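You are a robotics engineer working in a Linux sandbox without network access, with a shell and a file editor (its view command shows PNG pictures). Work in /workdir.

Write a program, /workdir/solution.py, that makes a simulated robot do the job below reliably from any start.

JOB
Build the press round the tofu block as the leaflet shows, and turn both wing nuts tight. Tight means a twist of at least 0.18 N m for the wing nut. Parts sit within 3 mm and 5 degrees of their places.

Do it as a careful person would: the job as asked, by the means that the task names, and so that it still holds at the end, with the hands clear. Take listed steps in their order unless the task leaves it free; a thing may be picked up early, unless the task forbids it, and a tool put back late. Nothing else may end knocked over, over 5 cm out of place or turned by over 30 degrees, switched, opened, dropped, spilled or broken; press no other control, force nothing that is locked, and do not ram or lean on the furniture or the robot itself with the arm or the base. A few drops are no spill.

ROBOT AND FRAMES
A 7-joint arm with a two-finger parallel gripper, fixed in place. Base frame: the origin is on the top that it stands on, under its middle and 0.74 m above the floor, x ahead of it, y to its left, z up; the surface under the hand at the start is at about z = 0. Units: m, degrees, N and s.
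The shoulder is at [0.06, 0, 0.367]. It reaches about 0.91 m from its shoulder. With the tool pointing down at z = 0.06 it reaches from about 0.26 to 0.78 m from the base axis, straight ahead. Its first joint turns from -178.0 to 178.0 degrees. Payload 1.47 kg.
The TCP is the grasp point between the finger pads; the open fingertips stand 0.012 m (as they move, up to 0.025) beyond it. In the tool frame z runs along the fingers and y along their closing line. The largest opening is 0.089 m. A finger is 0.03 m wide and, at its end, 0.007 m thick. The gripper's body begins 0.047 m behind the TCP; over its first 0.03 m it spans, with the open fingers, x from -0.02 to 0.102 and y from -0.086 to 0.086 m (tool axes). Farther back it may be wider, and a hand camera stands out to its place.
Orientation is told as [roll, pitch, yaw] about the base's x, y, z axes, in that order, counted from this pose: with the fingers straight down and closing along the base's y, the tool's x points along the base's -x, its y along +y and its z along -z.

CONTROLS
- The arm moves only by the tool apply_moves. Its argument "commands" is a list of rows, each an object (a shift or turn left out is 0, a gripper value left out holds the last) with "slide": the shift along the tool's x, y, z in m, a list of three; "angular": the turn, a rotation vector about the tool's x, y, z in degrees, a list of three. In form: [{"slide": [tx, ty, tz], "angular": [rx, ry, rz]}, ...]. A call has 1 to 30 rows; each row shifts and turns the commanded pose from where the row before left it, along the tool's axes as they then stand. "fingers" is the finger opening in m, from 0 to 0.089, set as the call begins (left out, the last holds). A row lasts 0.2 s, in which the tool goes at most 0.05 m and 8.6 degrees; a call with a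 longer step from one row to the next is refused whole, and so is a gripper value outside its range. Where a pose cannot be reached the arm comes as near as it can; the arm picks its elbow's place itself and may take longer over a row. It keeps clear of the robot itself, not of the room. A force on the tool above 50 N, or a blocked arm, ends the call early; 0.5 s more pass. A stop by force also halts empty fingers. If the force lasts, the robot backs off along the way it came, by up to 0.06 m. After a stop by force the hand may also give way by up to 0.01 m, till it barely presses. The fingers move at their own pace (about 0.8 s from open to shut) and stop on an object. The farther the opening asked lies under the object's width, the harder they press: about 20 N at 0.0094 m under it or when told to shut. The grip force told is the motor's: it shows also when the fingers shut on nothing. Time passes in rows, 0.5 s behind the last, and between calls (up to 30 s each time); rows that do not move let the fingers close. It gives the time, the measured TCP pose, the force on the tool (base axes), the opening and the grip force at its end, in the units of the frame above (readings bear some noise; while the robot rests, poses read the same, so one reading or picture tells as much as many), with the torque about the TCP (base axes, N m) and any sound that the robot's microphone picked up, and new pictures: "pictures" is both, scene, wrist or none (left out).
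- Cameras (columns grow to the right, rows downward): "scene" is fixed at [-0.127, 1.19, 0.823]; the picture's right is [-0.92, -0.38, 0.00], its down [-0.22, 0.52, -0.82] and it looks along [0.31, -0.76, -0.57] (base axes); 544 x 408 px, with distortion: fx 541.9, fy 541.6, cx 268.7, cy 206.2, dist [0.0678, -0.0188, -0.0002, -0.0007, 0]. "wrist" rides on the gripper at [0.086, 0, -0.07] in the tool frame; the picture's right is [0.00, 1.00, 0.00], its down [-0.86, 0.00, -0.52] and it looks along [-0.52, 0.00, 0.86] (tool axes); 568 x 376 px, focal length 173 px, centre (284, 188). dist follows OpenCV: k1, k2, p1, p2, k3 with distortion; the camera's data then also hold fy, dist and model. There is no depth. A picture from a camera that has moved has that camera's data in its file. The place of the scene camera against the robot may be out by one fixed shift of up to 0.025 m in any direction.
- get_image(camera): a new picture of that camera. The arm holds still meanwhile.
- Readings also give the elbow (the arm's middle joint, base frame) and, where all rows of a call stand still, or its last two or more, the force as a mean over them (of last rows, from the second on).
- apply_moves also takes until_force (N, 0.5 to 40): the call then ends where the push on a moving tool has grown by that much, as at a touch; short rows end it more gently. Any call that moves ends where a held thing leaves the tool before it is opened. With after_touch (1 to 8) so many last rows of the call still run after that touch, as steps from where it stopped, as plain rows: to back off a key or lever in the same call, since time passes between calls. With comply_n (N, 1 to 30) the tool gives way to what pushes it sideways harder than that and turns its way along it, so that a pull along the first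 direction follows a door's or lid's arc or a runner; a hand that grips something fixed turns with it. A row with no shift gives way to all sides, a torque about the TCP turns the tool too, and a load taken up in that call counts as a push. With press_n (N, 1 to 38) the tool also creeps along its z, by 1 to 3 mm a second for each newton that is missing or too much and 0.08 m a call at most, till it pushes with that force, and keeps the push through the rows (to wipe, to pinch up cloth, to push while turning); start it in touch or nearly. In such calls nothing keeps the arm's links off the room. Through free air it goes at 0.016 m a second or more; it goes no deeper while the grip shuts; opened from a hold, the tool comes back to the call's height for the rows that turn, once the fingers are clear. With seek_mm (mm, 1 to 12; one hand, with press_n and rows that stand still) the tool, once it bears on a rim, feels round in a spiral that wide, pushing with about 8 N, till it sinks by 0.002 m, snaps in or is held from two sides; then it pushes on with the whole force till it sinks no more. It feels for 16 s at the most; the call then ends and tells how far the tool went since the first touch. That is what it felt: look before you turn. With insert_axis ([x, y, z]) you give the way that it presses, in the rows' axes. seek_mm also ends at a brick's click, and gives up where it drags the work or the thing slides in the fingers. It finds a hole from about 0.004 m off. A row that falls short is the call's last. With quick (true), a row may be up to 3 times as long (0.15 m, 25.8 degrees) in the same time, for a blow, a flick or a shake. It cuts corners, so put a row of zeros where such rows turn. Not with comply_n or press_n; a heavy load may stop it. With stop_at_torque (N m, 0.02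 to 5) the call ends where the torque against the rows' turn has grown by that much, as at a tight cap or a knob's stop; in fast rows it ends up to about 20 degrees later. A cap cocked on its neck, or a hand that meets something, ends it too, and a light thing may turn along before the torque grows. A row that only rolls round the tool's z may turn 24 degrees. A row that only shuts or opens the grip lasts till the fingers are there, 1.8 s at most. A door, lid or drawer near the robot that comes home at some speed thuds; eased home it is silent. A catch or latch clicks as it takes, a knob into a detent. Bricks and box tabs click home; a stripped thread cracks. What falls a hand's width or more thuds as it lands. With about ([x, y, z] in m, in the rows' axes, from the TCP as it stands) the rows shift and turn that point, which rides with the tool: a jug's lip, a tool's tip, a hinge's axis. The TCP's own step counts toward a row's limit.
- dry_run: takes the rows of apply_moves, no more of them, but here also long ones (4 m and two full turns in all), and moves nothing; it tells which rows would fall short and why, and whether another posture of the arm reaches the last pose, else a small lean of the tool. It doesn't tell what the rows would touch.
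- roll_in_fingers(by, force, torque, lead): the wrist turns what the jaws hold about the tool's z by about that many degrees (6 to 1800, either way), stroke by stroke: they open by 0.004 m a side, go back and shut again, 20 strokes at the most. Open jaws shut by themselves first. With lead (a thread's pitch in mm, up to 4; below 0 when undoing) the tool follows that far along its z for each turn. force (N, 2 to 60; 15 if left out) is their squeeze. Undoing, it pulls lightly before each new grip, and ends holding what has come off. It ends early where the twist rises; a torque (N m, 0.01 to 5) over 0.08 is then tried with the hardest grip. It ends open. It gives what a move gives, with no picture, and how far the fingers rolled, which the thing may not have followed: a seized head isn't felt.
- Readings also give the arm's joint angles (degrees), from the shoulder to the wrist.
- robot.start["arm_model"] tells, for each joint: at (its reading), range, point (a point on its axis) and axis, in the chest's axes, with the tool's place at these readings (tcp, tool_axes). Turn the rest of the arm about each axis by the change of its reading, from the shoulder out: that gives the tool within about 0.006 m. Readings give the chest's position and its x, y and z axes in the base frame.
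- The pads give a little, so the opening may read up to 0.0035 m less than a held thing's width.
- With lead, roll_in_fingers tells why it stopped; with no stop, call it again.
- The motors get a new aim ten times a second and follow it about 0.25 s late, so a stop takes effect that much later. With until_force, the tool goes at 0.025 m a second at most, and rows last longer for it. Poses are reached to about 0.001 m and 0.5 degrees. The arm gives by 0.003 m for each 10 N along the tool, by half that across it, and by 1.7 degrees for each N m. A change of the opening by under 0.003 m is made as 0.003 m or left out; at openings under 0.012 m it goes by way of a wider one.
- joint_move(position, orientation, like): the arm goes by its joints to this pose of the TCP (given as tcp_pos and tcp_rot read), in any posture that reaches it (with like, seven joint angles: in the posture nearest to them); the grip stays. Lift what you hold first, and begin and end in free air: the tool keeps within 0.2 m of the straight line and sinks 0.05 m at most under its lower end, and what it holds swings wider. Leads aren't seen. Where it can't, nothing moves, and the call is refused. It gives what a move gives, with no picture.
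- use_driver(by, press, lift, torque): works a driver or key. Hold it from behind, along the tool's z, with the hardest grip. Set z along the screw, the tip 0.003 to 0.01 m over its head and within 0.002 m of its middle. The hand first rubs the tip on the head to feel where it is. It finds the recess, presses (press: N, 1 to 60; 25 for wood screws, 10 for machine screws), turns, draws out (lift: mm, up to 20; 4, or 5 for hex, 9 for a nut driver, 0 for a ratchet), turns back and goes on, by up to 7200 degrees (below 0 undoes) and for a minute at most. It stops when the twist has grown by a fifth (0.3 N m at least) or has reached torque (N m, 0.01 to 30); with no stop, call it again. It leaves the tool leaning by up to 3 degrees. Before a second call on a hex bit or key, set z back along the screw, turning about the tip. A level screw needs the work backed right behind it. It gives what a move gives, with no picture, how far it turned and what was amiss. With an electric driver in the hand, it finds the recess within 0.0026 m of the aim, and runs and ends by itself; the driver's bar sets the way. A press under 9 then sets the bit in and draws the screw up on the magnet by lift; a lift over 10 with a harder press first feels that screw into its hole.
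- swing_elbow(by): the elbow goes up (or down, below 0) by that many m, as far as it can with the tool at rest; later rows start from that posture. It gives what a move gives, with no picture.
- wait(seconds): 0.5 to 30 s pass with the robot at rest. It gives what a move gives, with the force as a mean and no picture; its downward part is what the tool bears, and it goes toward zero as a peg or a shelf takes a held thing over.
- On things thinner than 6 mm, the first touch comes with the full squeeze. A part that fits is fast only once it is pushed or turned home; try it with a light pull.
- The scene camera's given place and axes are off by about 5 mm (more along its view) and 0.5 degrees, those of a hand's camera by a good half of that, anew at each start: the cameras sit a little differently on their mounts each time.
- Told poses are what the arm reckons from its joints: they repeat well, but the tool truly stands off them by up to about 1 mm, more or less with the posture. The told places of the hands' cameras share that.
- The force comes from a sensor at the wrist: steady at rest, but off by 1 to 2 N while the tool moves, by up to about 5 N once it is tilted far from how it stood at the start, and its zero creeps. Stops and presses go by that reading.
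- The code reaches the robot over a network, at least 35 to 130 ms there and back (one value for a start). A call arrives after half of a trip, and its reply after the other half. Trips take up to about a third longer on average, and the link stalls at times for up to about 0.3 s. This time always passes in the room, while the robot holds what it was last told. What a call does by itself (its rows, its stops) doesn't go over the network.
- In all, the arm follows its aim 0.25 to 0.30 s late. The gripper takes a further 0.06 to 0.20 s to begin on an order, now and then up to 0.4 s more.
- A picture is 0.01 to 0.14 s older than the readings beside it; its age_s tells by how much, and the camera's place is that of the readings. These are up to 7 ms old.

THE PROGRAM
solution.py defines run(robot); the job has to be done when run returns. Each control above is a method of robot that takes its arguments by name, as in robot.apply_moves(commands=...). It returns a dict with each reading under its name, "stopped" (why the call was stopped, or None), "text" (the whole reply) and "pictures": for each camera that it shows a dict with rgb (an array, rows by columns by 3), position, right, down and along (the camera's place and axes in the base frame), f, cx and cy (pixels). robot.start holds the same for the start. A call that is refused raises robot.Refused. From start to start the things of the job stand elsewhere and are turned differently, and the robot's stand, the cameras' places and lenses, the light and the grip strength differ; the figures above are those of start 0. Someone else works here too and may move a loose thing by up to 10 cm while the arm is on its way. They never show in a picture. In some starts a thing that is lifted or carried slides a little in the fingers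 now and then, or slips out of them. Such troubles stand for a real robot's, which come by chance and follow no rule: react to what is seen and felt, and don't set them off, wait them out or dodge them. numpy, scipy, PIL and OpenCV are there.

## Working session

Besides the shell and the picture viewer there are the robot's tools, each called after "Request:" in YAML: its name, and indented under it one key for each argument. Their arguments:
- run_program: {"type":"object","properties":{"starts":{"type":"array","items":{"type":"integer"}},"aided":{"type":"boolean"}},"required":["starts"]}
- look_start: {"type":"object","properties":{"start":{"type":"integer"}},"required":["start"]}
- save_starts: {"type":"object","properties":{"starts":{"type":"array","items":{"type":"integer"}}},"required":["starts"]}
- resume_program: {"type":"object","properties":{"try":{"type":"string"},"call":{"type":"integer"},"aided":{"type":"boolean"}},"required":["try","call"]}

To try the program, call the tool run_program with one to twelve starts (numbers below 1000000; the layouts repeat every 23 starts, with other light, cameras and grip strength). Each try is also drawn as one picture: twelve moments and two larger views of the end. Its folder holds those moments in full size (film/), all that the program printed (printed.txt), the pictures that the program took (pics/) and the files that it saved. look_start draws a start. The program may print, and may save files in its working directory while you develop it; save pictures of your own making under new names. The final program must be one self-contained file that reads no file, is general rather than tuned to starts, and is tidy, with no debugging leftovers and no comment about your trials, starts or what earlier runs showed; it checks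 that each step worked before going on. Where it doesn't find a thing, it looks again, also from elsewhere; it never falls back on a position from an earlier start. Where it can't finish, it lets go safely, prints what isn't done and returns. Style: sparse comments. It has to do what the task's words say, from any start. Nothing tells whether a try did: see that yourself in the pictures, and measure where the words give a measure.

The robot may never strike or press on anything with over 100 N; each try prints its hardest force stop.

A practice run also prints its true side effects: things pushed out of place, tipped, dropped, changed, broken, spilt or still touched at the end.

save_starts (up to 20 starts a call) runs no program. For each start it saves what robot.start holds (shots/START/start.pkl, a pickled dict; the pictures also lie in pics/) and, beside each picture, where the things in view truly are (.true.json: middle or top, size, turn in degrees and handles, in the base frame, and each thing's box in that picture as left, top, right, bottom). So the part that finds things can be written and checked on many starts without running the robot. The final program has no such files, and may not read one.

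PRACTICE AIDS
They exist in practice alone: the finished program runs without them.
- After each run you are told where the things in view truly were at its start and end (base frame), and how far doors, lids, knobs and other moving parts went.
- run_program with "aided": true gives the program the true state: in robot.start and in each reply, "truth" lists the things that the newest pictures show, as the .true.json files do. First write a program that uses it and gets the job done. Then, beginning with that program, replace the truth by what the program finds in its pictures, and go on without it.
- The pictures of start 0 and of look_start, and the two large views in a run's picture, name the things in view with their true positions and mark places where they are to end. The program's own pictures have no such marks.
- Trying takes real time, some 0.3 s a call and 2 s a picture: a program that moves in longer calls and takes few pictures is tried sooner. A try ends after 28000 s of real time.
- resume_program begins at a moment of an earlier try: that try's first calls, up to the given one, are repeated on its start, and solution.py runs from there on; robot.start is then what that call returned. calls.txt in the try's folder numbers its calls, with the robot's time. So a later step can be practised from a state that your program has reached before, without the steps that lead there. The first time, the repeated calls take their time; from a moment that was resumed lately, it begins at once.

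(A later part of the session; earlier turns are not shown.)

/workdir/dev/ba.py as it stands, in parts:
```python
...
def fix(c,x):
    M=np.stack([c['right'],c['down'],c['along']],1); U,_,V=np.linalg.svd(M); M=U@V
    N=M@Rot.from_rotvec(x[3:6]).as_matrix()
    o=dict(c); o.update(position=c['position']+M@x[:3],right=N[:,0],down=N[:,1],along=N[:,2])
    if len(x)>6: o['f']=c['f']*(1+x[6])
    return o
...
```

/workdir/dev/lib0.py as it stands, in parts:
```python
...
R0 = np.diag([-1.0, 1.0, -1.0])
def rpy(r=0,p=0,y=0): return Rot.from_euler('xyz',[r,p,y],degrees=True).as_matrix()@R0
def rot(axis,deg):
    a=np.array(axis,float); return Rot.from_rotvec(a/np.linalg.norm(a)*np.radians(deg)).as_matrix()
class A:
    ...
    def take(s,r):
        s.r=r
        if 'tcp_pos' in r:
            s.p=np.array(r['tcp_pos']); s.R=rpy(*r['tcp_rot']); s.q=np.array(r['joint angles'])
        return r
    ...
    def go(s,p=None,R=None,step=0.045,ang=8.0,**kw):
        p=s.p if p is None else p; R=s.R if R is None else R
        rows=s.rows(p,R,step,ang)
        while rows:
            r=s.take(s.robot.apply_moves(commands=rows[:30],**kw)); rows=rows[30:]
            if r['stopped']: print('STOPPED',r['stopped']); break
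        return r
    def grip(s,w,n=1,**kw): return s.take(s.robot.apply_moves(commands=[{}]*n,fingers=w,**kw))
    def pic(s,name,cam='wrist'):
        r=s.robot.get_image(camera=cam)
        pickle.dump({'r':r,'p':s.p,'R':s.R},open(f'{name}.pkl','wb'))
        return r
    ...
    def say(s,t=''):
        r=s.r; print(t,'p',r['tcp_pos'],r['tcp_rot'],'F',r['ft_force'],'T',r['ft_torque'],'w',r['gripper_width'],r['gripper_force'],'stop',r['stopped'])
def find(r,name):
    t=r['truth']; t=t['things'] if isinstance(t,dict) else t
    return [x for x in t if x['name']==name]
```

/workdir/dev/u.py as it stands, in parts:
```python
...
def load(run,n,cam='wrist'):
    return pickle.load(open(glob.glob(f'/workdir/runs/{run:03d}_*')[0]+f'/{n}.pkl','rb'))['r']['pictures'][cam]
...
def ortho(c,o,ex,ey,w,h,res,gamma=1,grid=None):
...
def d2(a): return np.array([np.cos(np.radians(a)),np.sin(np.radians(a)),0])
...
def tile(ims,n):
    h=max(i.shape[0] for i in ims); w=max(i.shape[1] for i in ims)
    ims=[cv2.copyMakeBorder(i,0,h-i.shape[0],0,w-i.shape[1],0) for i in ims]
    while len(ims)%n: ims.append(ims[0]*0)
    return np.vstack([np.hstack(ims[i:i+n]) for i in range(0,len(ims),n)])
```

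View /workdir/tmp/a.png

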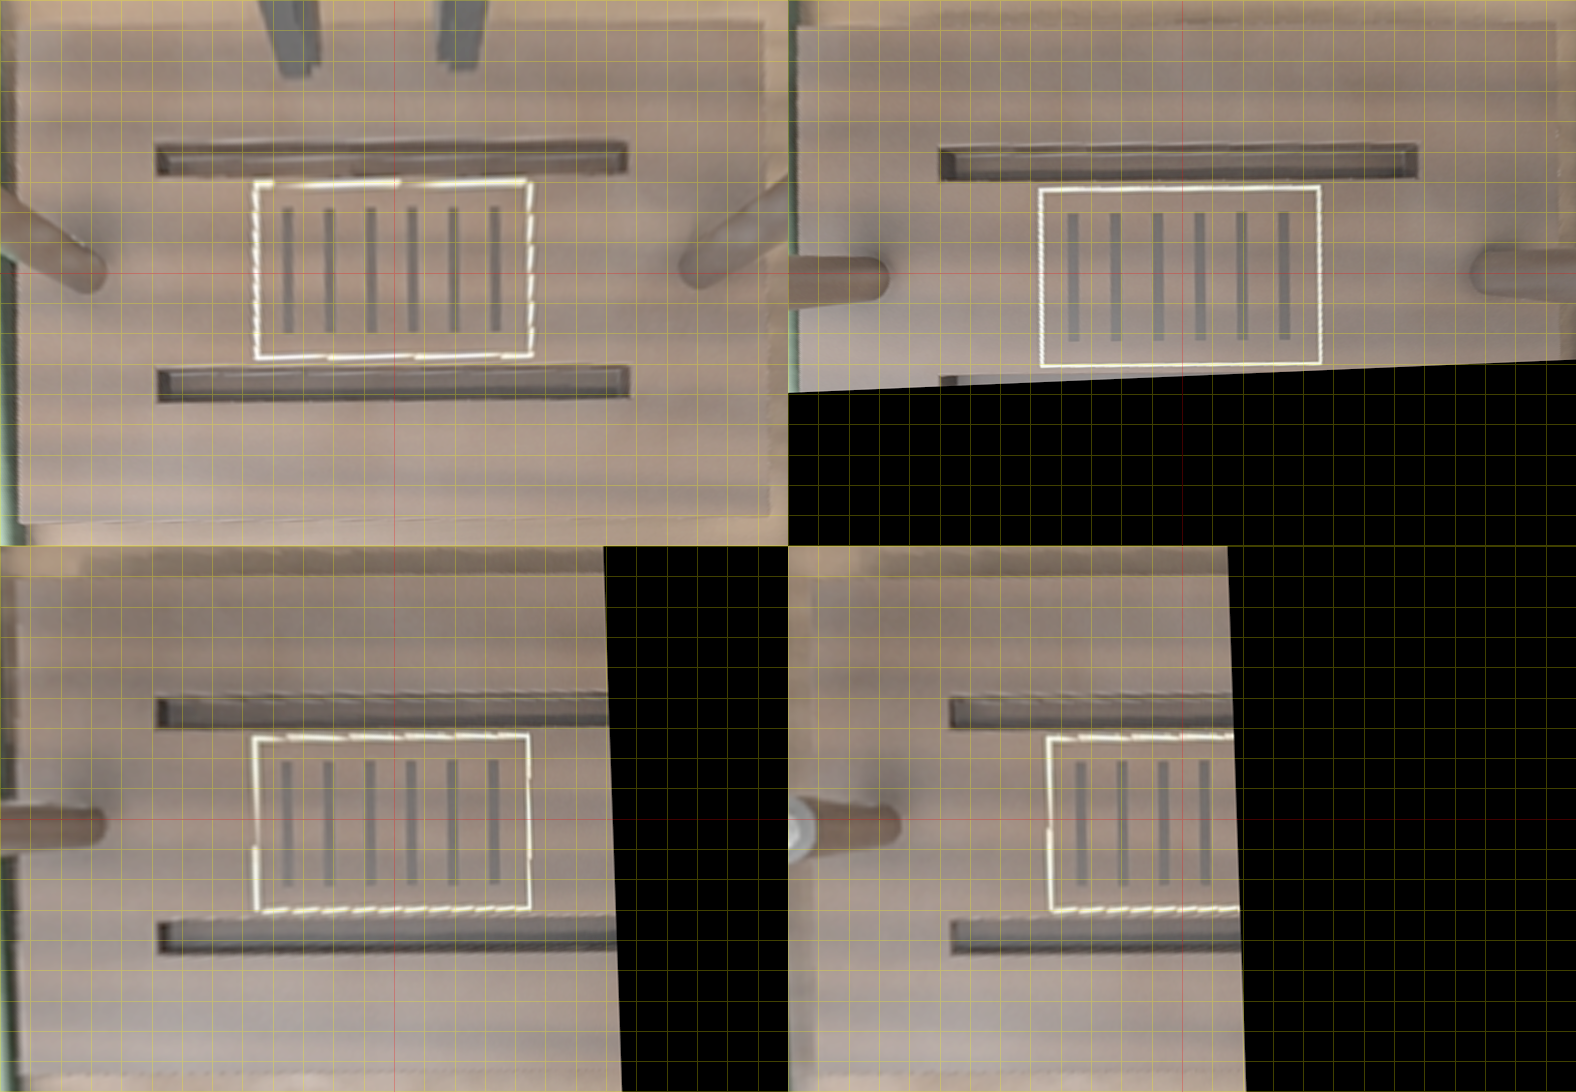

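```bash
cd /workdir; cat > dev/lib1.py <<'E'
SHOULDER = np.array([0.06, 0.0, 0.367])
UP = np.array([0.0, 0.0, 1.0])
OUTWARD = np.diag([1.0, -1.0, -1.0])
def unit(v): return v/np.linalg.norm(v,axis=-1,keepdims=True)
def wrap(a): return (a+180)%360-180
def posture(p,R):
    z=R[:,2]; flange=np.array(p)-SHOULDER-0.2468*z
    l1,l2=np.hypot(0.293,0.0525),np.hypot(0.3425,0.0775)
    u=unit(flange*[1,1,0]); u=unit(u-z*(u@z))
    for _ in range(25):
        w=flange-0.076*u; d=np.linalg.norm(w)
        if d>l1+l2-0.002: d=l1+l2-0.002
        out=unit(w*[1,1,0]); a=np.arctan2(w@out,w[2])
        j2=a-np.arccos(np.clip((l1*l1+d*d-l2*l2)/(2*l1*d),-1,1))-np.arctan2(0.0525,0.293)
        tf=a+np.arccos(np.clip((l2*l2+d*d-l1*l1)/(2*l2*d),-1,1))+np.arctan2(0.0775,0.3425)
        f=out*np.sin(tf)+UP*np.cos(tf)
        u=unit(u+unit(f-z*(f@z)))
    side=np.cross(UP,out); ax6=unit(np.cross(f,z))
    return np.degrees([np.arctan2(out[1],out[0]),j2,0,tf-j2,np.arctan2(np.cross(side,ax6)@f,side@ax6),np.arccos(f@z),np.arctan2(np.cross(u,R[:,0])@z,u@R[:,0])])
def polar(p,R,j7):
    d=np.array(p)-SHOULDER; az=np.degrees(np.arctan2(d[1],d[0]))
    L=rot(UP,-az)@R; ax=np.cross(-UP,L[:,2]); s=np.linalg.norm(ax)
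    tilt=ax*(np.arctan2(s,-L[2,2])/s if s>1e-9 else 1)
    x=Rot.from_rotvec(-tilt).apply(L[:,0]); roll=-np.degrees(np.arctan2(x[1],x[0]))
    return np.array([az,np.hypot(d[0],d[1]),p[2],tilt[0],tilt[1],j7+wrap(roll-j7)])
def unpolar(v):
    Z=rot(UP,v[0])
    return Z@[v[1],0,0]+[SHOULDER[0],SHOULDER[1],v[2]], Z@Rot.from_rotvec([v[3],v[4],0]).as_matrix()@rot(UP,-v[5])@OUTWARD
def angle(Ra,Rb): return np.degrees(Rot.from_matrix(Ra.T@Rb).magnitude())
class B(A):
    def through(s,poses,**kw):
        rows=[]; p,R=s.p,s.R
        for q,Q in poses:
            rows+=s.rows(q,Q,p0=p,Ra=R); p,R=np.array(q),Q
        return rows
    def arc(s,p,R,step=0.04,ang=7.5):
        a,b=polar(s.p,s.R,s.q[6]),polar(p,R,posture(p,R)[6])
        f=[unpolar(a+(b-a)*t) for t in np.linspace(0,1,11)]
        n=int(np.ceil(10*max(max(np.linalg.norm(x[0]-y[0])/step,angle(x[1],y[1])/ang) for x,y in zip(f,f[1:]))+1e-6))
        return s.through([unpolar(a+(b-a)*(i+1)/n) for i in range(n)])
    def travel(s,p,R,**kw):
        rows=s.arc(p,R)
        while rows:
            r=s.take(s.robot.apply_moves(commands=rows[:30],**kw)); rows=rows[30:]
            if r['stopped']: print('STOPPED',r['stopped']); break
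        if np.linalg.norm(s.p-p)>0.004: print('SHORT',r['text'])
    def jm(s,p,R):
        e=Rot.from_matrix(R@R0).as_euler('xyz',degrees=True)
        return s.take(s.robot.joint_move(position=list(map(float,p)),orientation=e.tolist(),like=posture(p,R).tolist()))
    def err(s,p,R): return ((s.p-p)*1000).round(1), np.degrees(Rot.from_matrix(s.R@R.T).as_rotvec()).round(2)
E
cat > dev/e3.py <<'E'
import time
def run(robot):
    np.set_printoptions(suppress=True,linewidth=200)
    a=B(robot)
    p,R=np.array([0.38,0.08,0.36]),rpy(0,0,-120)
    r=a.jm(p,R); print(r['text'],posture(p,R).round(1))
    for p,R in [([0.34,0.3,0.2],rpy(0,0,180)),([0.3,0.55,0.2],rpy(0,0,-90)),([0.36,-0.2,0.2],rpy(30,0,-90))]:
        p=np.array(p); a.travel(p,R); print('arrive',a.err(p,R),a.q,posture(p,R).round(1))
        a.take(robot.apply_moves(commands=[{}])); print(' zero',a.err(p,R))
        for k in range(3):
            a.go(p,R); print(' corr',a.err(p,R))
    for k in range(8):
        a.take(robot.apply_moves(commands=[{'slide':[0.0003,0,0]}])); print(' step',(R.T@(a.p-p)*1000).round(1))
    a.travel([0.3,0.512,0.2],rpy(0,0,181))
    for i,(x,z,pt) in enumerate([(0.42,0.10,0),(0.35,0.10,0),(0.275,0.10,0),(0.20,0.10,0)]):
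        a.go([x,0.512,z],rpy(0,pt,181)); a.pic(f'side{i}')
    a.go([0.42,0.512,0.11]); a.go([0.42,0.512,0.11],rpy(0,-20,181)); a.pic('side4'); a.go([0.455,0.515,0.10],rpy(0,0,181));a.go([0.455,0.515,0.04]); a.pic('side5'); a.go([0.455,0.515,0.13])
    a.travel([0.339,0.514,0.13],rpy(0,0,-89),fingers=0.04); a.go([0.339,0.514,0.06]); a.pic('short0')
    a.grip(0.0); a.say('grip short'); a.pic('short1'); a.go([0.339,0.514,0.13],step=0.01); a.say(); a.pic('short2'); a.pic('short2s','scene')
    r=a.go([0.339,0.514,0.05],step=0.01,until_force=5); print(r['text']); a.grip(0.04); a.go([0.339,0.514,0.2])
    a.travel([0.3,-0.1,0.2],rpy(0,0,180))
    for i,(p,R) in enumerate([([0.26,-0.144,0.09],rpy(0,0,180)),([0.22,-0.144,0.09],rpy(0,0,180)),([0.25,-0.18,0.09],rpy(0,0,120)),([0.25,-0.10,0.09],rpy(0,0,-120)),([0.25,0,0.09],rpy(0,0,180))]):
        a.travel(p,R); a.pic(f'lid{i}')
    a.travel([0.3,0,0.15],rpy(0,0,180))
    t=time.time()
    for w in [0.089,0.03]:
      a.grip(w)
      for name,R in [('cam out',rpy(0,0,180)),('cam out p15',rot([0,1,0],15)@rpy(0,0,180)),('cam side',rpy(0,0,90)),('side lean15',rot([0,1,0],15)@rpy(0,0,90)),('side lean25',rot([0,1,0],25)@rpy(0,0,90)),('side tilt40',rpy(0,40,90))]:
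        rows=a.rows([0.3,0,0.04],R,0.1,20)+[{'slide':(R.T@[-0.007,0,0]).tolist()}]*22
        r=robot.dry_run(commands=rows); print(w,name,len(rows)-22,r['text'][:30],r['text'][r['text'].find('('):][:130])
    print('time',time.time()-t)
    c=robot.start['pictures']['scene']
    a.travel([0.33,0.1,0.45],rpy(0,0,180))
    p=c['position']+c['along']*0.36
    print(p,c['right'],c['down'],c['along'])
    z=-c['right']
    for k,x in enumerate([c['along'],-c['down']]):
        R=np.stack([x,np.cross(z,x),z],1); U,_,V=np.linalg.svd(R); R=U@V
        try: a.jm(p+z*0.08,R)
        except robot.Refused as e: print(e); continue
        for w in ([0.089,0.06,0.03,0.0] if k==0 else [0.0,0.089]):
            a.grip(w); a.pic(f'g{k}_{int(w*1000)}'); a.pic(f'gs{k}_{int(w*1000)}','scene')
E
cat dev/lib0.py dev/lib1.py dev/e3.py > solution.py
```

```text
(no output)
```

Request:
run_program:
  starts: [1]

```text
start 1: the program ran to its end; ended at 119 s after 100 calls; force stops 0; side effects: none; picture: runs/005_start1/film.png
truly, at the start (base frame, m): tofu press base middle [0.339, 0.232, 0.07], turned -92.0 degrees; tofu block middle [0.204, 0.001, 0.028], turned -94.0 degrees; long mould side middle [0.189, 0.511, 0.041], turned -89.0 degrees; short mould side middle [0.339, 0.514, 0.037], turned -89.0 degrees; black collar middle [0.316, 0.069, 0.016], turned 144.0 degrees; long mould side middle [0.264, 0.513, 0.041], turned -89.0 degrees; short mould side middle [0.414, 0.515, 0.037], turned -89.0 degrees; black collar middle [0.438, -0.158, 0.016], turned -163.0 degrees; press lid middle [0.193, -0.144, 0.03], turned -94.0 degrees; press bar middle [0.392, -0.088, 0.018], turned -94.0 degrees; wing nut middle [0.271, -0.008, 0.019], turned -97.0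 degrees; wing nut middle [0.33, -0.042, 0.019], turned -44.0 degrees; tofu press leaflet middle [0.599, 0.266, 0.133], turned -90.0 degrees; teal board middle [0.293, -0.081, 0.005], turned -94.0 degrees
truly, at the end (base frame, m): tofu press base middle [0.339, 0.232, 0.07], turned -92.0 degrees; long mould side middle [0.189, 0.511, 0.041], turned -89.0 degrees; short mould side middle [0.339, 0.514, 0.037], turned -89.0 degrees; long mould side middle [0.264, 0.513, 0.041], turned -89.0 degrees; short mould side middle [0.414, 0.515, 0.037], turned -89.0 degrees; black collar middle [0.438, -0.158, 0.016], turned -163.0 degrees; press bar middle [0.392, -0.088, 0.018], turned -94.0 degrees; wing nut middle [0.33, -0.042, 0.019], turned -44.0 degrees; steamer leaflet middle [0.587, 0.5, 0.843], turned -90.0 degrees
669]
chest axes: [[1.0, 0.0, 0.0], [0.0, 1.0, 0.0], [0.0, 0.0, 1.0]]
stopped in row 9: the force on the tool changed by as much as was asked; the commanded pose now lies on the row's line, as far along as the tool got
0.089 cam out 2 would fall short: row 17, 18,  (row 17: the arm would meet the robot's body; short by 0.005 m and 0.0 degrees; no clear posture reaches the last pose from here)
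0.089 cam out p15 2 would fall short: row 20, 21,  (row 20: the arm would meet the robot's body; short by 0.004 m and 0.0 degrees; no clear posture reaches the last pose from here; 
0.089 cam side 5 would fall short: row 16, 17,  (row 16: the arm would meet the robot's body; short by 0.004 m and 0.0 degrees; no clear posture reaches the last pose from here)
0.089 side lean15 5 would fall short: row 19, 20,  (row 19: the arm would meet the robot's body; short by 0.009 m and 0.0 degrees; no clear posture reaches the last pose from here)
0.089 side lean25 5 would fall short: row 21, 22,  (row 21: the arm would meet the robot's body; short by 0.006 m and 0.0 degrees; no clear posture reaches the last pose from here)
0.089 side tilt40 5 would fall short: row 17, 18,  (row 17: the arm would meet the robot's body; short by 0.01 m and 0.0 degrees; no clear posture reaches the last pose from here)
0.03 cam out 2 would fall short: row 17, 18,  (row 17: the arm would meet the robot's body; short by 0.004 m and 0.0 degrees; no clear posture reaches the last pose from here)
0.03 cam out p15 2 would fall short: row 21, 22,  (row 21: the arm would meet the robot's body; short by 0.01 m and 0.0 degrees; no clear posture reaches the last pose from here; i
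0.03 cam side 5 would fall short: row 20, 21,  (row 20: the arm would meet the robot's body; short by 0.01 m and 0.0 degrees; no clear posture reaches the last pose from here)
0.03 side lean15 5 would fall short: row 20, 21,  (row 20: the arm would meet the robot's body; short by 0.005 m and 0.0 degrees; no clear posture reaches the last pose from here)
0.03 side lean25 5 would fall short: row 23, 24,  (row 23: the arm would meet the robot's body; short by 0.005 m and 0.0 degrees; no clear posture reaches the last pose from here; 
0.03 side tilt40 5 would fall short: row 20, 21,  (row 20: the arm would meet the robot's body; short by 0.01 m and 0.0 degrees; no clear posture reaches the last pose from here)
time 5.229179382324219
[0.143784 0.319632 0.663284] [-0.4411 -0.8975  0.    ] [-0.8599  0.4226 -0.2863] [ 0.2569 -0.1263 -0.9581]
```

```bash
cd /workdir; cat runs/005_start1/printed.txt | grep -v -e '^chest' -e '^elbow'
```

```text
clock: 2.7
tcp_pos: [0.3799, 0.0796, 0.3599]
tcp_rot: [0.0, -0.1, -120.2]
ft_force: [0.1, 0.3, -0.3]
ft_torque: [-0.04, 0.02, 0.0]
gripper_width: 0.0887
gripper_force: 0.0
joint angles: [14.2, -28.7, -0.2, 138.4, -0.1, 70.3, -45.7]
arrive (array([-1.1,  0.7,  0.2]), array([-0. ,  0.1,  0.2])) [ 18.2   0.5  28.9 139.6  -0.2  40.   47.1] [ 47.    0.5   0.  139.6   0.   40.   47. ]
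 zero (array([-0.3,  0.7, -0.1]), array([0.2, 0.1, 0.2]))
 corr (array([ 0.2, -0.7, -0.3]), array([0.2, 0.1, 0.2]))
 corr (array([-0.3,  0.9,  1. ]), array([-0.5, -0.2, -0.4]))
 corr (array([ 0.3, -0.6, -0.5]), array([0.2, 0.1, 0.2]))
arrive (array([0.7, 0.3, 0.4]), array([-0.2,  0.1, -0. ])) [ 36.7  39.   37.8  92.  -26.8  58.5  -7.4] [ 66.4  32.5   0.   93.6   0.   53.9 -23.6]
 zero (array([ 0. ,  0.2, -0.1]), array([-0.1,  0.1, -0.2]))
 corr (array([-0.1,  0.3,  0. ]), array([ 0. , -0.2,  0.1]))
 corr (array([ 0. , -0.7, -0.4]), array([ 0. , -0.1, -0. ]))
 corr (array([ 0.4,  0.4, -0.2]), array([ 0. , -0.1, -0. ]))
arrive (array([-0.4, -0.4, -1.4]), array([ 0. ,  0.1, -0.1])) [-27.7 -15.8  -6.5 163.3  64.5  16.2 175.4] [-34.2 -15.8   0.  163.   66.4  17.8 174.2]
 zero (array([-0.8, -0.1, -1.7]), array([-0.1,  0.2, -0. ]))
 corr (array([0.5, 0.1, 0.3]), array([-0.1,  0.2,  0.1]))
 corr (array([ 0.5, -0.4,  0.4]), array([ 0.4, -0.1,  0.1]))
 corr (array([-0.6,  0.3,  0.5]), array([-0.3, -0.3, -0.4]))
 step [ 0.4 -0.2 -0.7]
 step [ 0.4 -0.2 -0.7]
 step [ 0.4 -0.2 -0.7]
 step [ 1.4 -0.1 -0.5]
 step [ 1.7 -0.5 -0.9]
 step [ 1.7 -0.6 -0.8]
 step [ 2.7 -0.5 -0.7]
 step [ 2.7 -0.5 -0.7]
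grip short p [0.3384, 0.5139, 0.0601] [0.1, -0.2, -89.1] F [-0.2, 0.2, -0.6] T [0.0, -0.04, 0.0] w 0.01 27.9 stop None
 p [0.3391, 0.5141, 0.1303] [0.1, -0.2, -89.1] F [-0.2, -0.1, -0.1] T [0.02, -0.02, 0.0] w 0.01 27.7 stop None
STOPPED stopped in row 9: the force on the tool changed by as much as was asked; the commanded pose now lies on the row's line, as far along as the tool got
clock: 72.7
tcp_pos: [0.3395, 0.5143, 0.0601]
tcp_rot: [0.1, -0.3, -89.1]
ft_force: [-0.2, -0.6, 0.5]
ft_torque: [0.01, -0.01, 0.01]
gripper_width: 0.01
gripper_force: 27.6
joint angles: [25.2, 57.3, 43.9, 95.3, -50.6, 49.5, 0.2]
joints allow a turn about the tool's z of: [230.0, -180.0]
stopped in row 9: the force on the tool changed by as much as was asked; the commanded pose now lies on the row's line, as far along as the tool got
0.089 cam out 2 would fall short: row 17, 18,  (row 17: the arm would meet the robot's body; short by 0.005 m and 0.0 degrees; no clear posture reaches the last pose from here)
0.089 cam out p15 2 would fall short: row 20, 21,  (row 20: the arm would meet the robot's body; short by 0.004 m and 0.0 degrees; no clear posture reaches the last pose from here; 
0.089 cam side 5 would fall short: row 16, 17,  (row 16: the arm would meet the robot's body; short by 0.004 m and 0.0 degrees; no clear posture reaches the last pose from here)
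0.089 side lean15 5 would fall short: row 19, 20,  (row 19: the arm would meet the robot's body; short by 0.009 m and 0.0 degrees; no clear posture reaches the last pose from here)
0.089 side lean25 5 would fall short: row 21, 22,  (row 21: the arm would meet the robot's body; short by 0.006 m and 0.0 degrees; no clear posture reaches the last pose from here)
0.089 side tilt40 5 would fall short: row 17, 18,  (row 17: the arm would meet the robot's body; short by 0.01 m and 0.0 degrees; no clear posture reaches the last pose from here)
0.03 cam out 2 would fall short: row 17, 18,  (row 17: the arm would meet the robot's body; short by 0.004 m and 0.0 degrees; no clear posture reaches the last pose from here)
0.03 cam out p15 2 would fall short: row 21, 22,  (row 21: the arm would meet the robot's body; short by 0.01 m and 0.0 degrees; no clear posture reaches the last pose from here; i
0.03 cam side 5 would fall short: row 20, 21,  (row 20: the arm would meet the robot's body; short by 0.01 m and 0.0 degrees; no clear posture reaches the last pose from here)
0.03 side lean15 5 would fall short: row 20, 21,  (row 20: the arm would meet the robot's body; short by 0.005 m and 0.0 degrees; no clear posture reaches the last pose from here)
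0.03 side lean25 5 would fall short: row 23, 24,  (row 23: the arm would meet the robot's body; short by 0.005 m and 0.0 degrees; no clear posture reaches the last pose from here; 
0.03 side tilt40 5 would fall short: row 20, 21,  (row 20: the arm would meet the robot's body; short by 0.01 m and 0.0 degrees; no clear posture reaches the last pose from here)
time 5.229179382324219
[0.143784 0.319632 0.663284] [-0.4411 -0.8975  0.    ] [-0.8599  0.4226 -0.2863] [ 0.2569 -0.1263 -0.9581]
```

```bash
cd /workdir/dev; python3 -c "
from ba import *
import os
ims=[]
for n in ['gs0_89','gs0_60','gs0_30','gs0_0','gs1_0','gs1_89']:
    f=f'../runs/005_start1/{n}.pkl'
    if not os.path.exists(f): continue
    d=pickle.load(open(f,'rb')); c=d['r']['pictures']['scene']; R=d['R']
    ims.append(ortho(c,d['p']-R[:,2]*0.08,R[:,2],R[:,1] if n[2]=='0' else R[:,0],0.26,0.24,0.0005,gamma=0.7,grid=0.02))
cv2.imwrite('../tmp/a.png',tile(ims,3))
x=np.load('cal1.npy')
U=np.array([0,0,1.])
ims=[ortho(fix(load(5,'side5'),x),[0.419,0.515,0.037],d2(91),U,0.17,0.08,0.00033,gamma=0.6,grid=0.01),
ortho(fix(load(5,'side2'),x),[0.269,0.513,0.041],d2(91),U,0.17,0.08,0.00033,gamma=0.6,grid=0.01),
ortho(fix(load(5,'side3'),x),[0.264,0.513,0.072],d2(91),d2(181),0.17,0.08,0.00033,gamma=0.6,grid=0.01),
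ortho(fix(load(5,'lid1'),x),[0.193,-0.144,0.05],d2(86),d2(176),0.17,0.1,0.00033,gamma=0.6,grid=0.01),
ortho(fix(load(5,'lid1'),x),np.array([0.193,-0.144,0.03])+0.03*d2(-4),d2(86),U,0.17,0.1,0.00033,gamma=0.6,grid=0.01),
cv2.resize(load(5,'short2')['rgb'][60:360,26:542,::-1],None,fx=1,fy=1)]
cv2.imwrite('../tmp/b.png',tile(ims,3))
"
```

```text
(no output)
```

View /workdir/tmp/a.png

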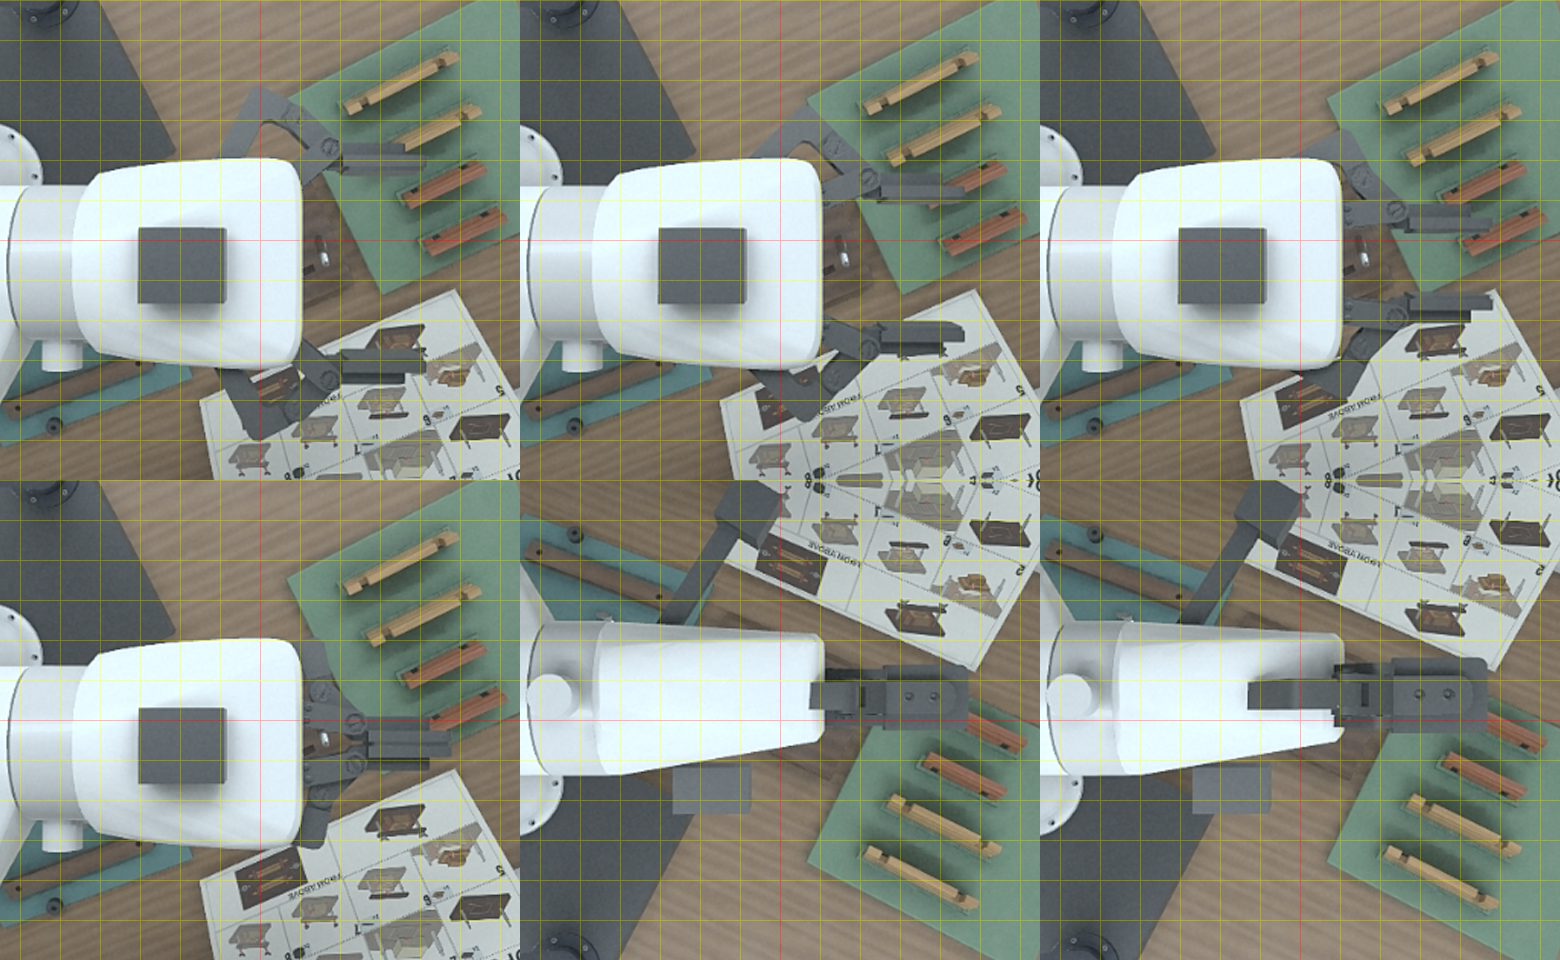

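View /workdir/tmp/b.png

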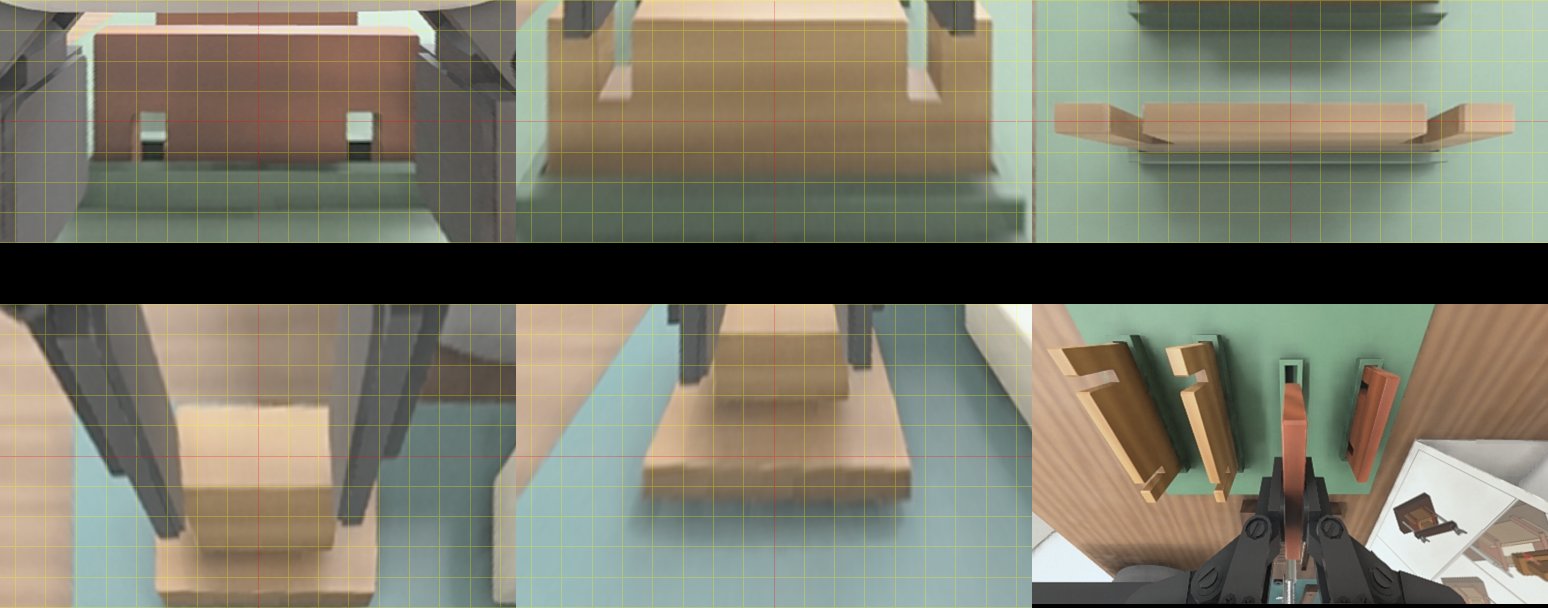

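```bash
mkdir -p /workdir/src; cd /workdir; cat > src/a_geom.py <<'E'
"""Builds the tofu press in the leaflet's order and tightens both wing nuts."""
import itertools

import cv2
import numpy as np
from scipy import ndimage
from scipy.spatial import ConvexHull
from scipy.spatial.transform import Rotation

MM = 0.001
X, Y, Z = np.eye(3)


# ---------------------------------------------------------------- geometry

def unit(v):
    return v / np.maximum(np.linalg.norm(v, axis=-1, keepdims=True), 1e-12)


def wrap(degrees):
    return (degrees + 180) % 360 - 180


def heading(v):
    return np.degrees(np.arctan2(v[1], v[0]))


def turn(axis, degrees):
    return cv2.Rodrigues(unit(np.asarray(axis, float)) * np.radians(degrees))[0]


def angle_between(a, b):
    return np.degrees(np.arccos(np.clip(unit(a) @ unit(b), -1, 1)))


def swing(a, b):
    """The shortest rotation that takes direction a to direction b."""
    return turn(np.cross(a, b), angle_between(a, b))


class Pose:
    def __init__(self, p=(0, 0, 0), R=np.eye(3)):
        self.p, self.R = np.array(p, float), np.array(R, float)

    def __matmul__(self, other):
        return Pose(self.p + self.R @ other.p, self.R @ other.R)

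    def __call__(self, points):
        return np.asarray(points) @ self.R.T + self.p

    def inv(self):
        return Pose(-self.R.T @ self.p, self.R.T)

    def shifted(self, by):
        return Pose(self.p + by, self.R)

    def at_height(self, z):
        return Pose([self.p[0], self.p[1], z], self.R)

    def turned(self, R, about):
        return Pose(about + R @ (self.p - about), R @ self.R)

    def distance(self, other):
        return np.linalg.norm(self.p - other.p)

    def angle(self, other):
        return np.degrees(np.arccos(np.clip((np.sum(self.R * other.R) - 1) / 2, -1, 1)))

    x = property(lambda self: self.R[:, 0])
    y = property(lambda self: self.R[:, 1])
    z = property(lambda self: self.R[:, 2])
    tilt = property(lambda self: angle_between(self.z, Z))


def box(x, y, z):
    """Corners of a box. Each extent, in mm, is a (low, high) pair or a half width."""
    return np.array(list(itertools.product(*[(-e, e) if np.isscalar(e) else e for e in (x, y, z)]))) * MM


def circle(x, radius, z, corners=32):
    a = np.linspace(0, 2 * np.pi, corners + 1)
    return np.stack([x + radius * np.cos(a), radius * np.sin(a), z + 0 * a], 1) * MM


def cylinder(x, radius, low, high):
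    return np.vstack([circle(x, radius, low)[1:], circle(x, radius, high)[1:]])


def rectangle(x, y, z):
    return box(x, y, (z,))[[0, 1, 3, 2, 0]]


def along(a, b, spacing):
    n = max(1, round(np.linalg.norm(b - a) / spacing))
    return a + (b - a) * ((np.arange(n) + 0.5) / n)[:, None]


STEP, BRIGHT_LINE, DARK_LINE = 0, 1, -1


class Solid:
    """A union of convex pieces, with points along its edges and along the lines drawn on it."""

    def __init__(self, pieces, lines=(), spacing=2.5 * MM):
        hulls = [ConvexHull(piece) for piece in pieces]
        self.pieces = pieces
        self.corners = np.vstack(pieces)
        self.low, self.high = self.corners.min(0), self.corners.max(0)
        self.planes = [np.unique(hull.equations.round(6) + 0.0, axis=0) for hull in hulls]
        rows = [row for hull in hulls for row in self._edge_rows(hull, spacing)]
        for line, kind in lines:
            for a, b in zip(line, line[1:]):
                rows += [(p, unit(b - a), Z, Z, False, kind) for p in along(a, b, spacing)]
        self.points, self.tangents, self.left, self.right, self.smooth, self.kind = map(np.array, zip(*rows))

    def _edge_rows(self, hull, spacing):
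        for i, neighbours in enumerate(hull.neighbors):
            for k, j in enumerate(neighbours):
                left, right = hull.equations[i, :3], hull.equations[j, :3]
                if j < i or left @ right > 0.9999:
                    continue
                a, b = hull.points[np.delete(hull.simplices[i], k)]
                points, smooth = along(a, b, spacing), left @ right > 0.9
                beyond = [left + right] if smooth else [left - 0.1 * right, right - 0.1 * left]
                free = np.all([self.distance(points + 0.2 * MM * unit(v)) > 0 for v in beyond], axis=0)
                yield from ((p, unit(b - a), left, right, smooth, STEP) for p in points[free])

    def distance(self, points):
        """A lower bound of each point's distance from the solid; negative inside."""
        return np.min([(points @ e[:, :3].T + e[:, 3]).max(1) for e in self.planes], axis=0)

    def hides(self, points, eye):
        hidden = np.zeros(len(points), bool)
        for e in self.planes:
            near, far = points @ e[:, :3].T + e[:, 3] + 0.03 * MM, e[:, :3] @ eye + e[:, 3]
            t = near / np.where(near == far, 1e-12, near - far)
            enter = np.where(near > 0, np.where(far > 0, 2, t), 0).max(1)
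            leave = np.where((near <= 0) & (far > 0), t, 1).min(1)
            hidden |= enter < leave
        return hidden

    def edges_seen_from(self, eye):
        sight = eye - self.points
        left, right = (sight * self.left).sum(1) > 0, (sight * self.right).sum(1) > 0
        index = np.flatnonzero(~self.smooth | (left != right))
        return index[~self.hides(self.points[index], eye)]
E
cd dev; python3 -c "
from ba import *
x=np.load('cal1.npy'); U=np.array([0,0,1.]); ex=d2(-91.6); ey=d2(-1.6); o=np.array([0.339,0.232,0])
ims=[ortho(fix(load(4,'base2'),x),o+U*0.028+ex*0.05+ey*0.0,ex,ey,0.13,0.10,0.00017,gamma=0.6,grid=0.005),
ortho(fix(load(4,'base1'),x),o+U*0.11+ex*0.1,ex,U,0.04,0.10,0.00017,gamma=0.6,grid=0.005),
ortho(fix(load(4,'base1'),x),o+U*0.11-ex*0.1,ex,U,0.04,0.10,0.00017,gamma=0.6,grid=0.005),
ortho(fix(load(4,'bar0'),x),np.array([0.392,-0.088,0.026])+0.1*d2(86),d2(-4),d2(86),0.04,0.10,0.00017,gamma=0.6,grid=0.005)]
a=np.hstack(ims)
ims=[ortho(fix(load(4,'nut0'),x),[0.33,-0.042,0.0205],d2(-44),d2(46),0.06,0.05,0.00017,gamma=0.7,grid=0.005),
ortho(fix(load(4,'bar0'),x),[0.316,0.069,0.022],d2(0),d2(90),0.05,0.05,0.00017,gamma=0.5,grid=0.005),
ortho(fix(load(5,'side3'),x),[0.264,0.513,0.072],d2(91),d2(181),0.16,0.05,0.00017,gamma=0.8,grid=0.005)]
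cv2.imwrite('../tmp/a.png',tile([a,np.hstack(ims)],1)[:890])
"
```

```text
(no output)
```

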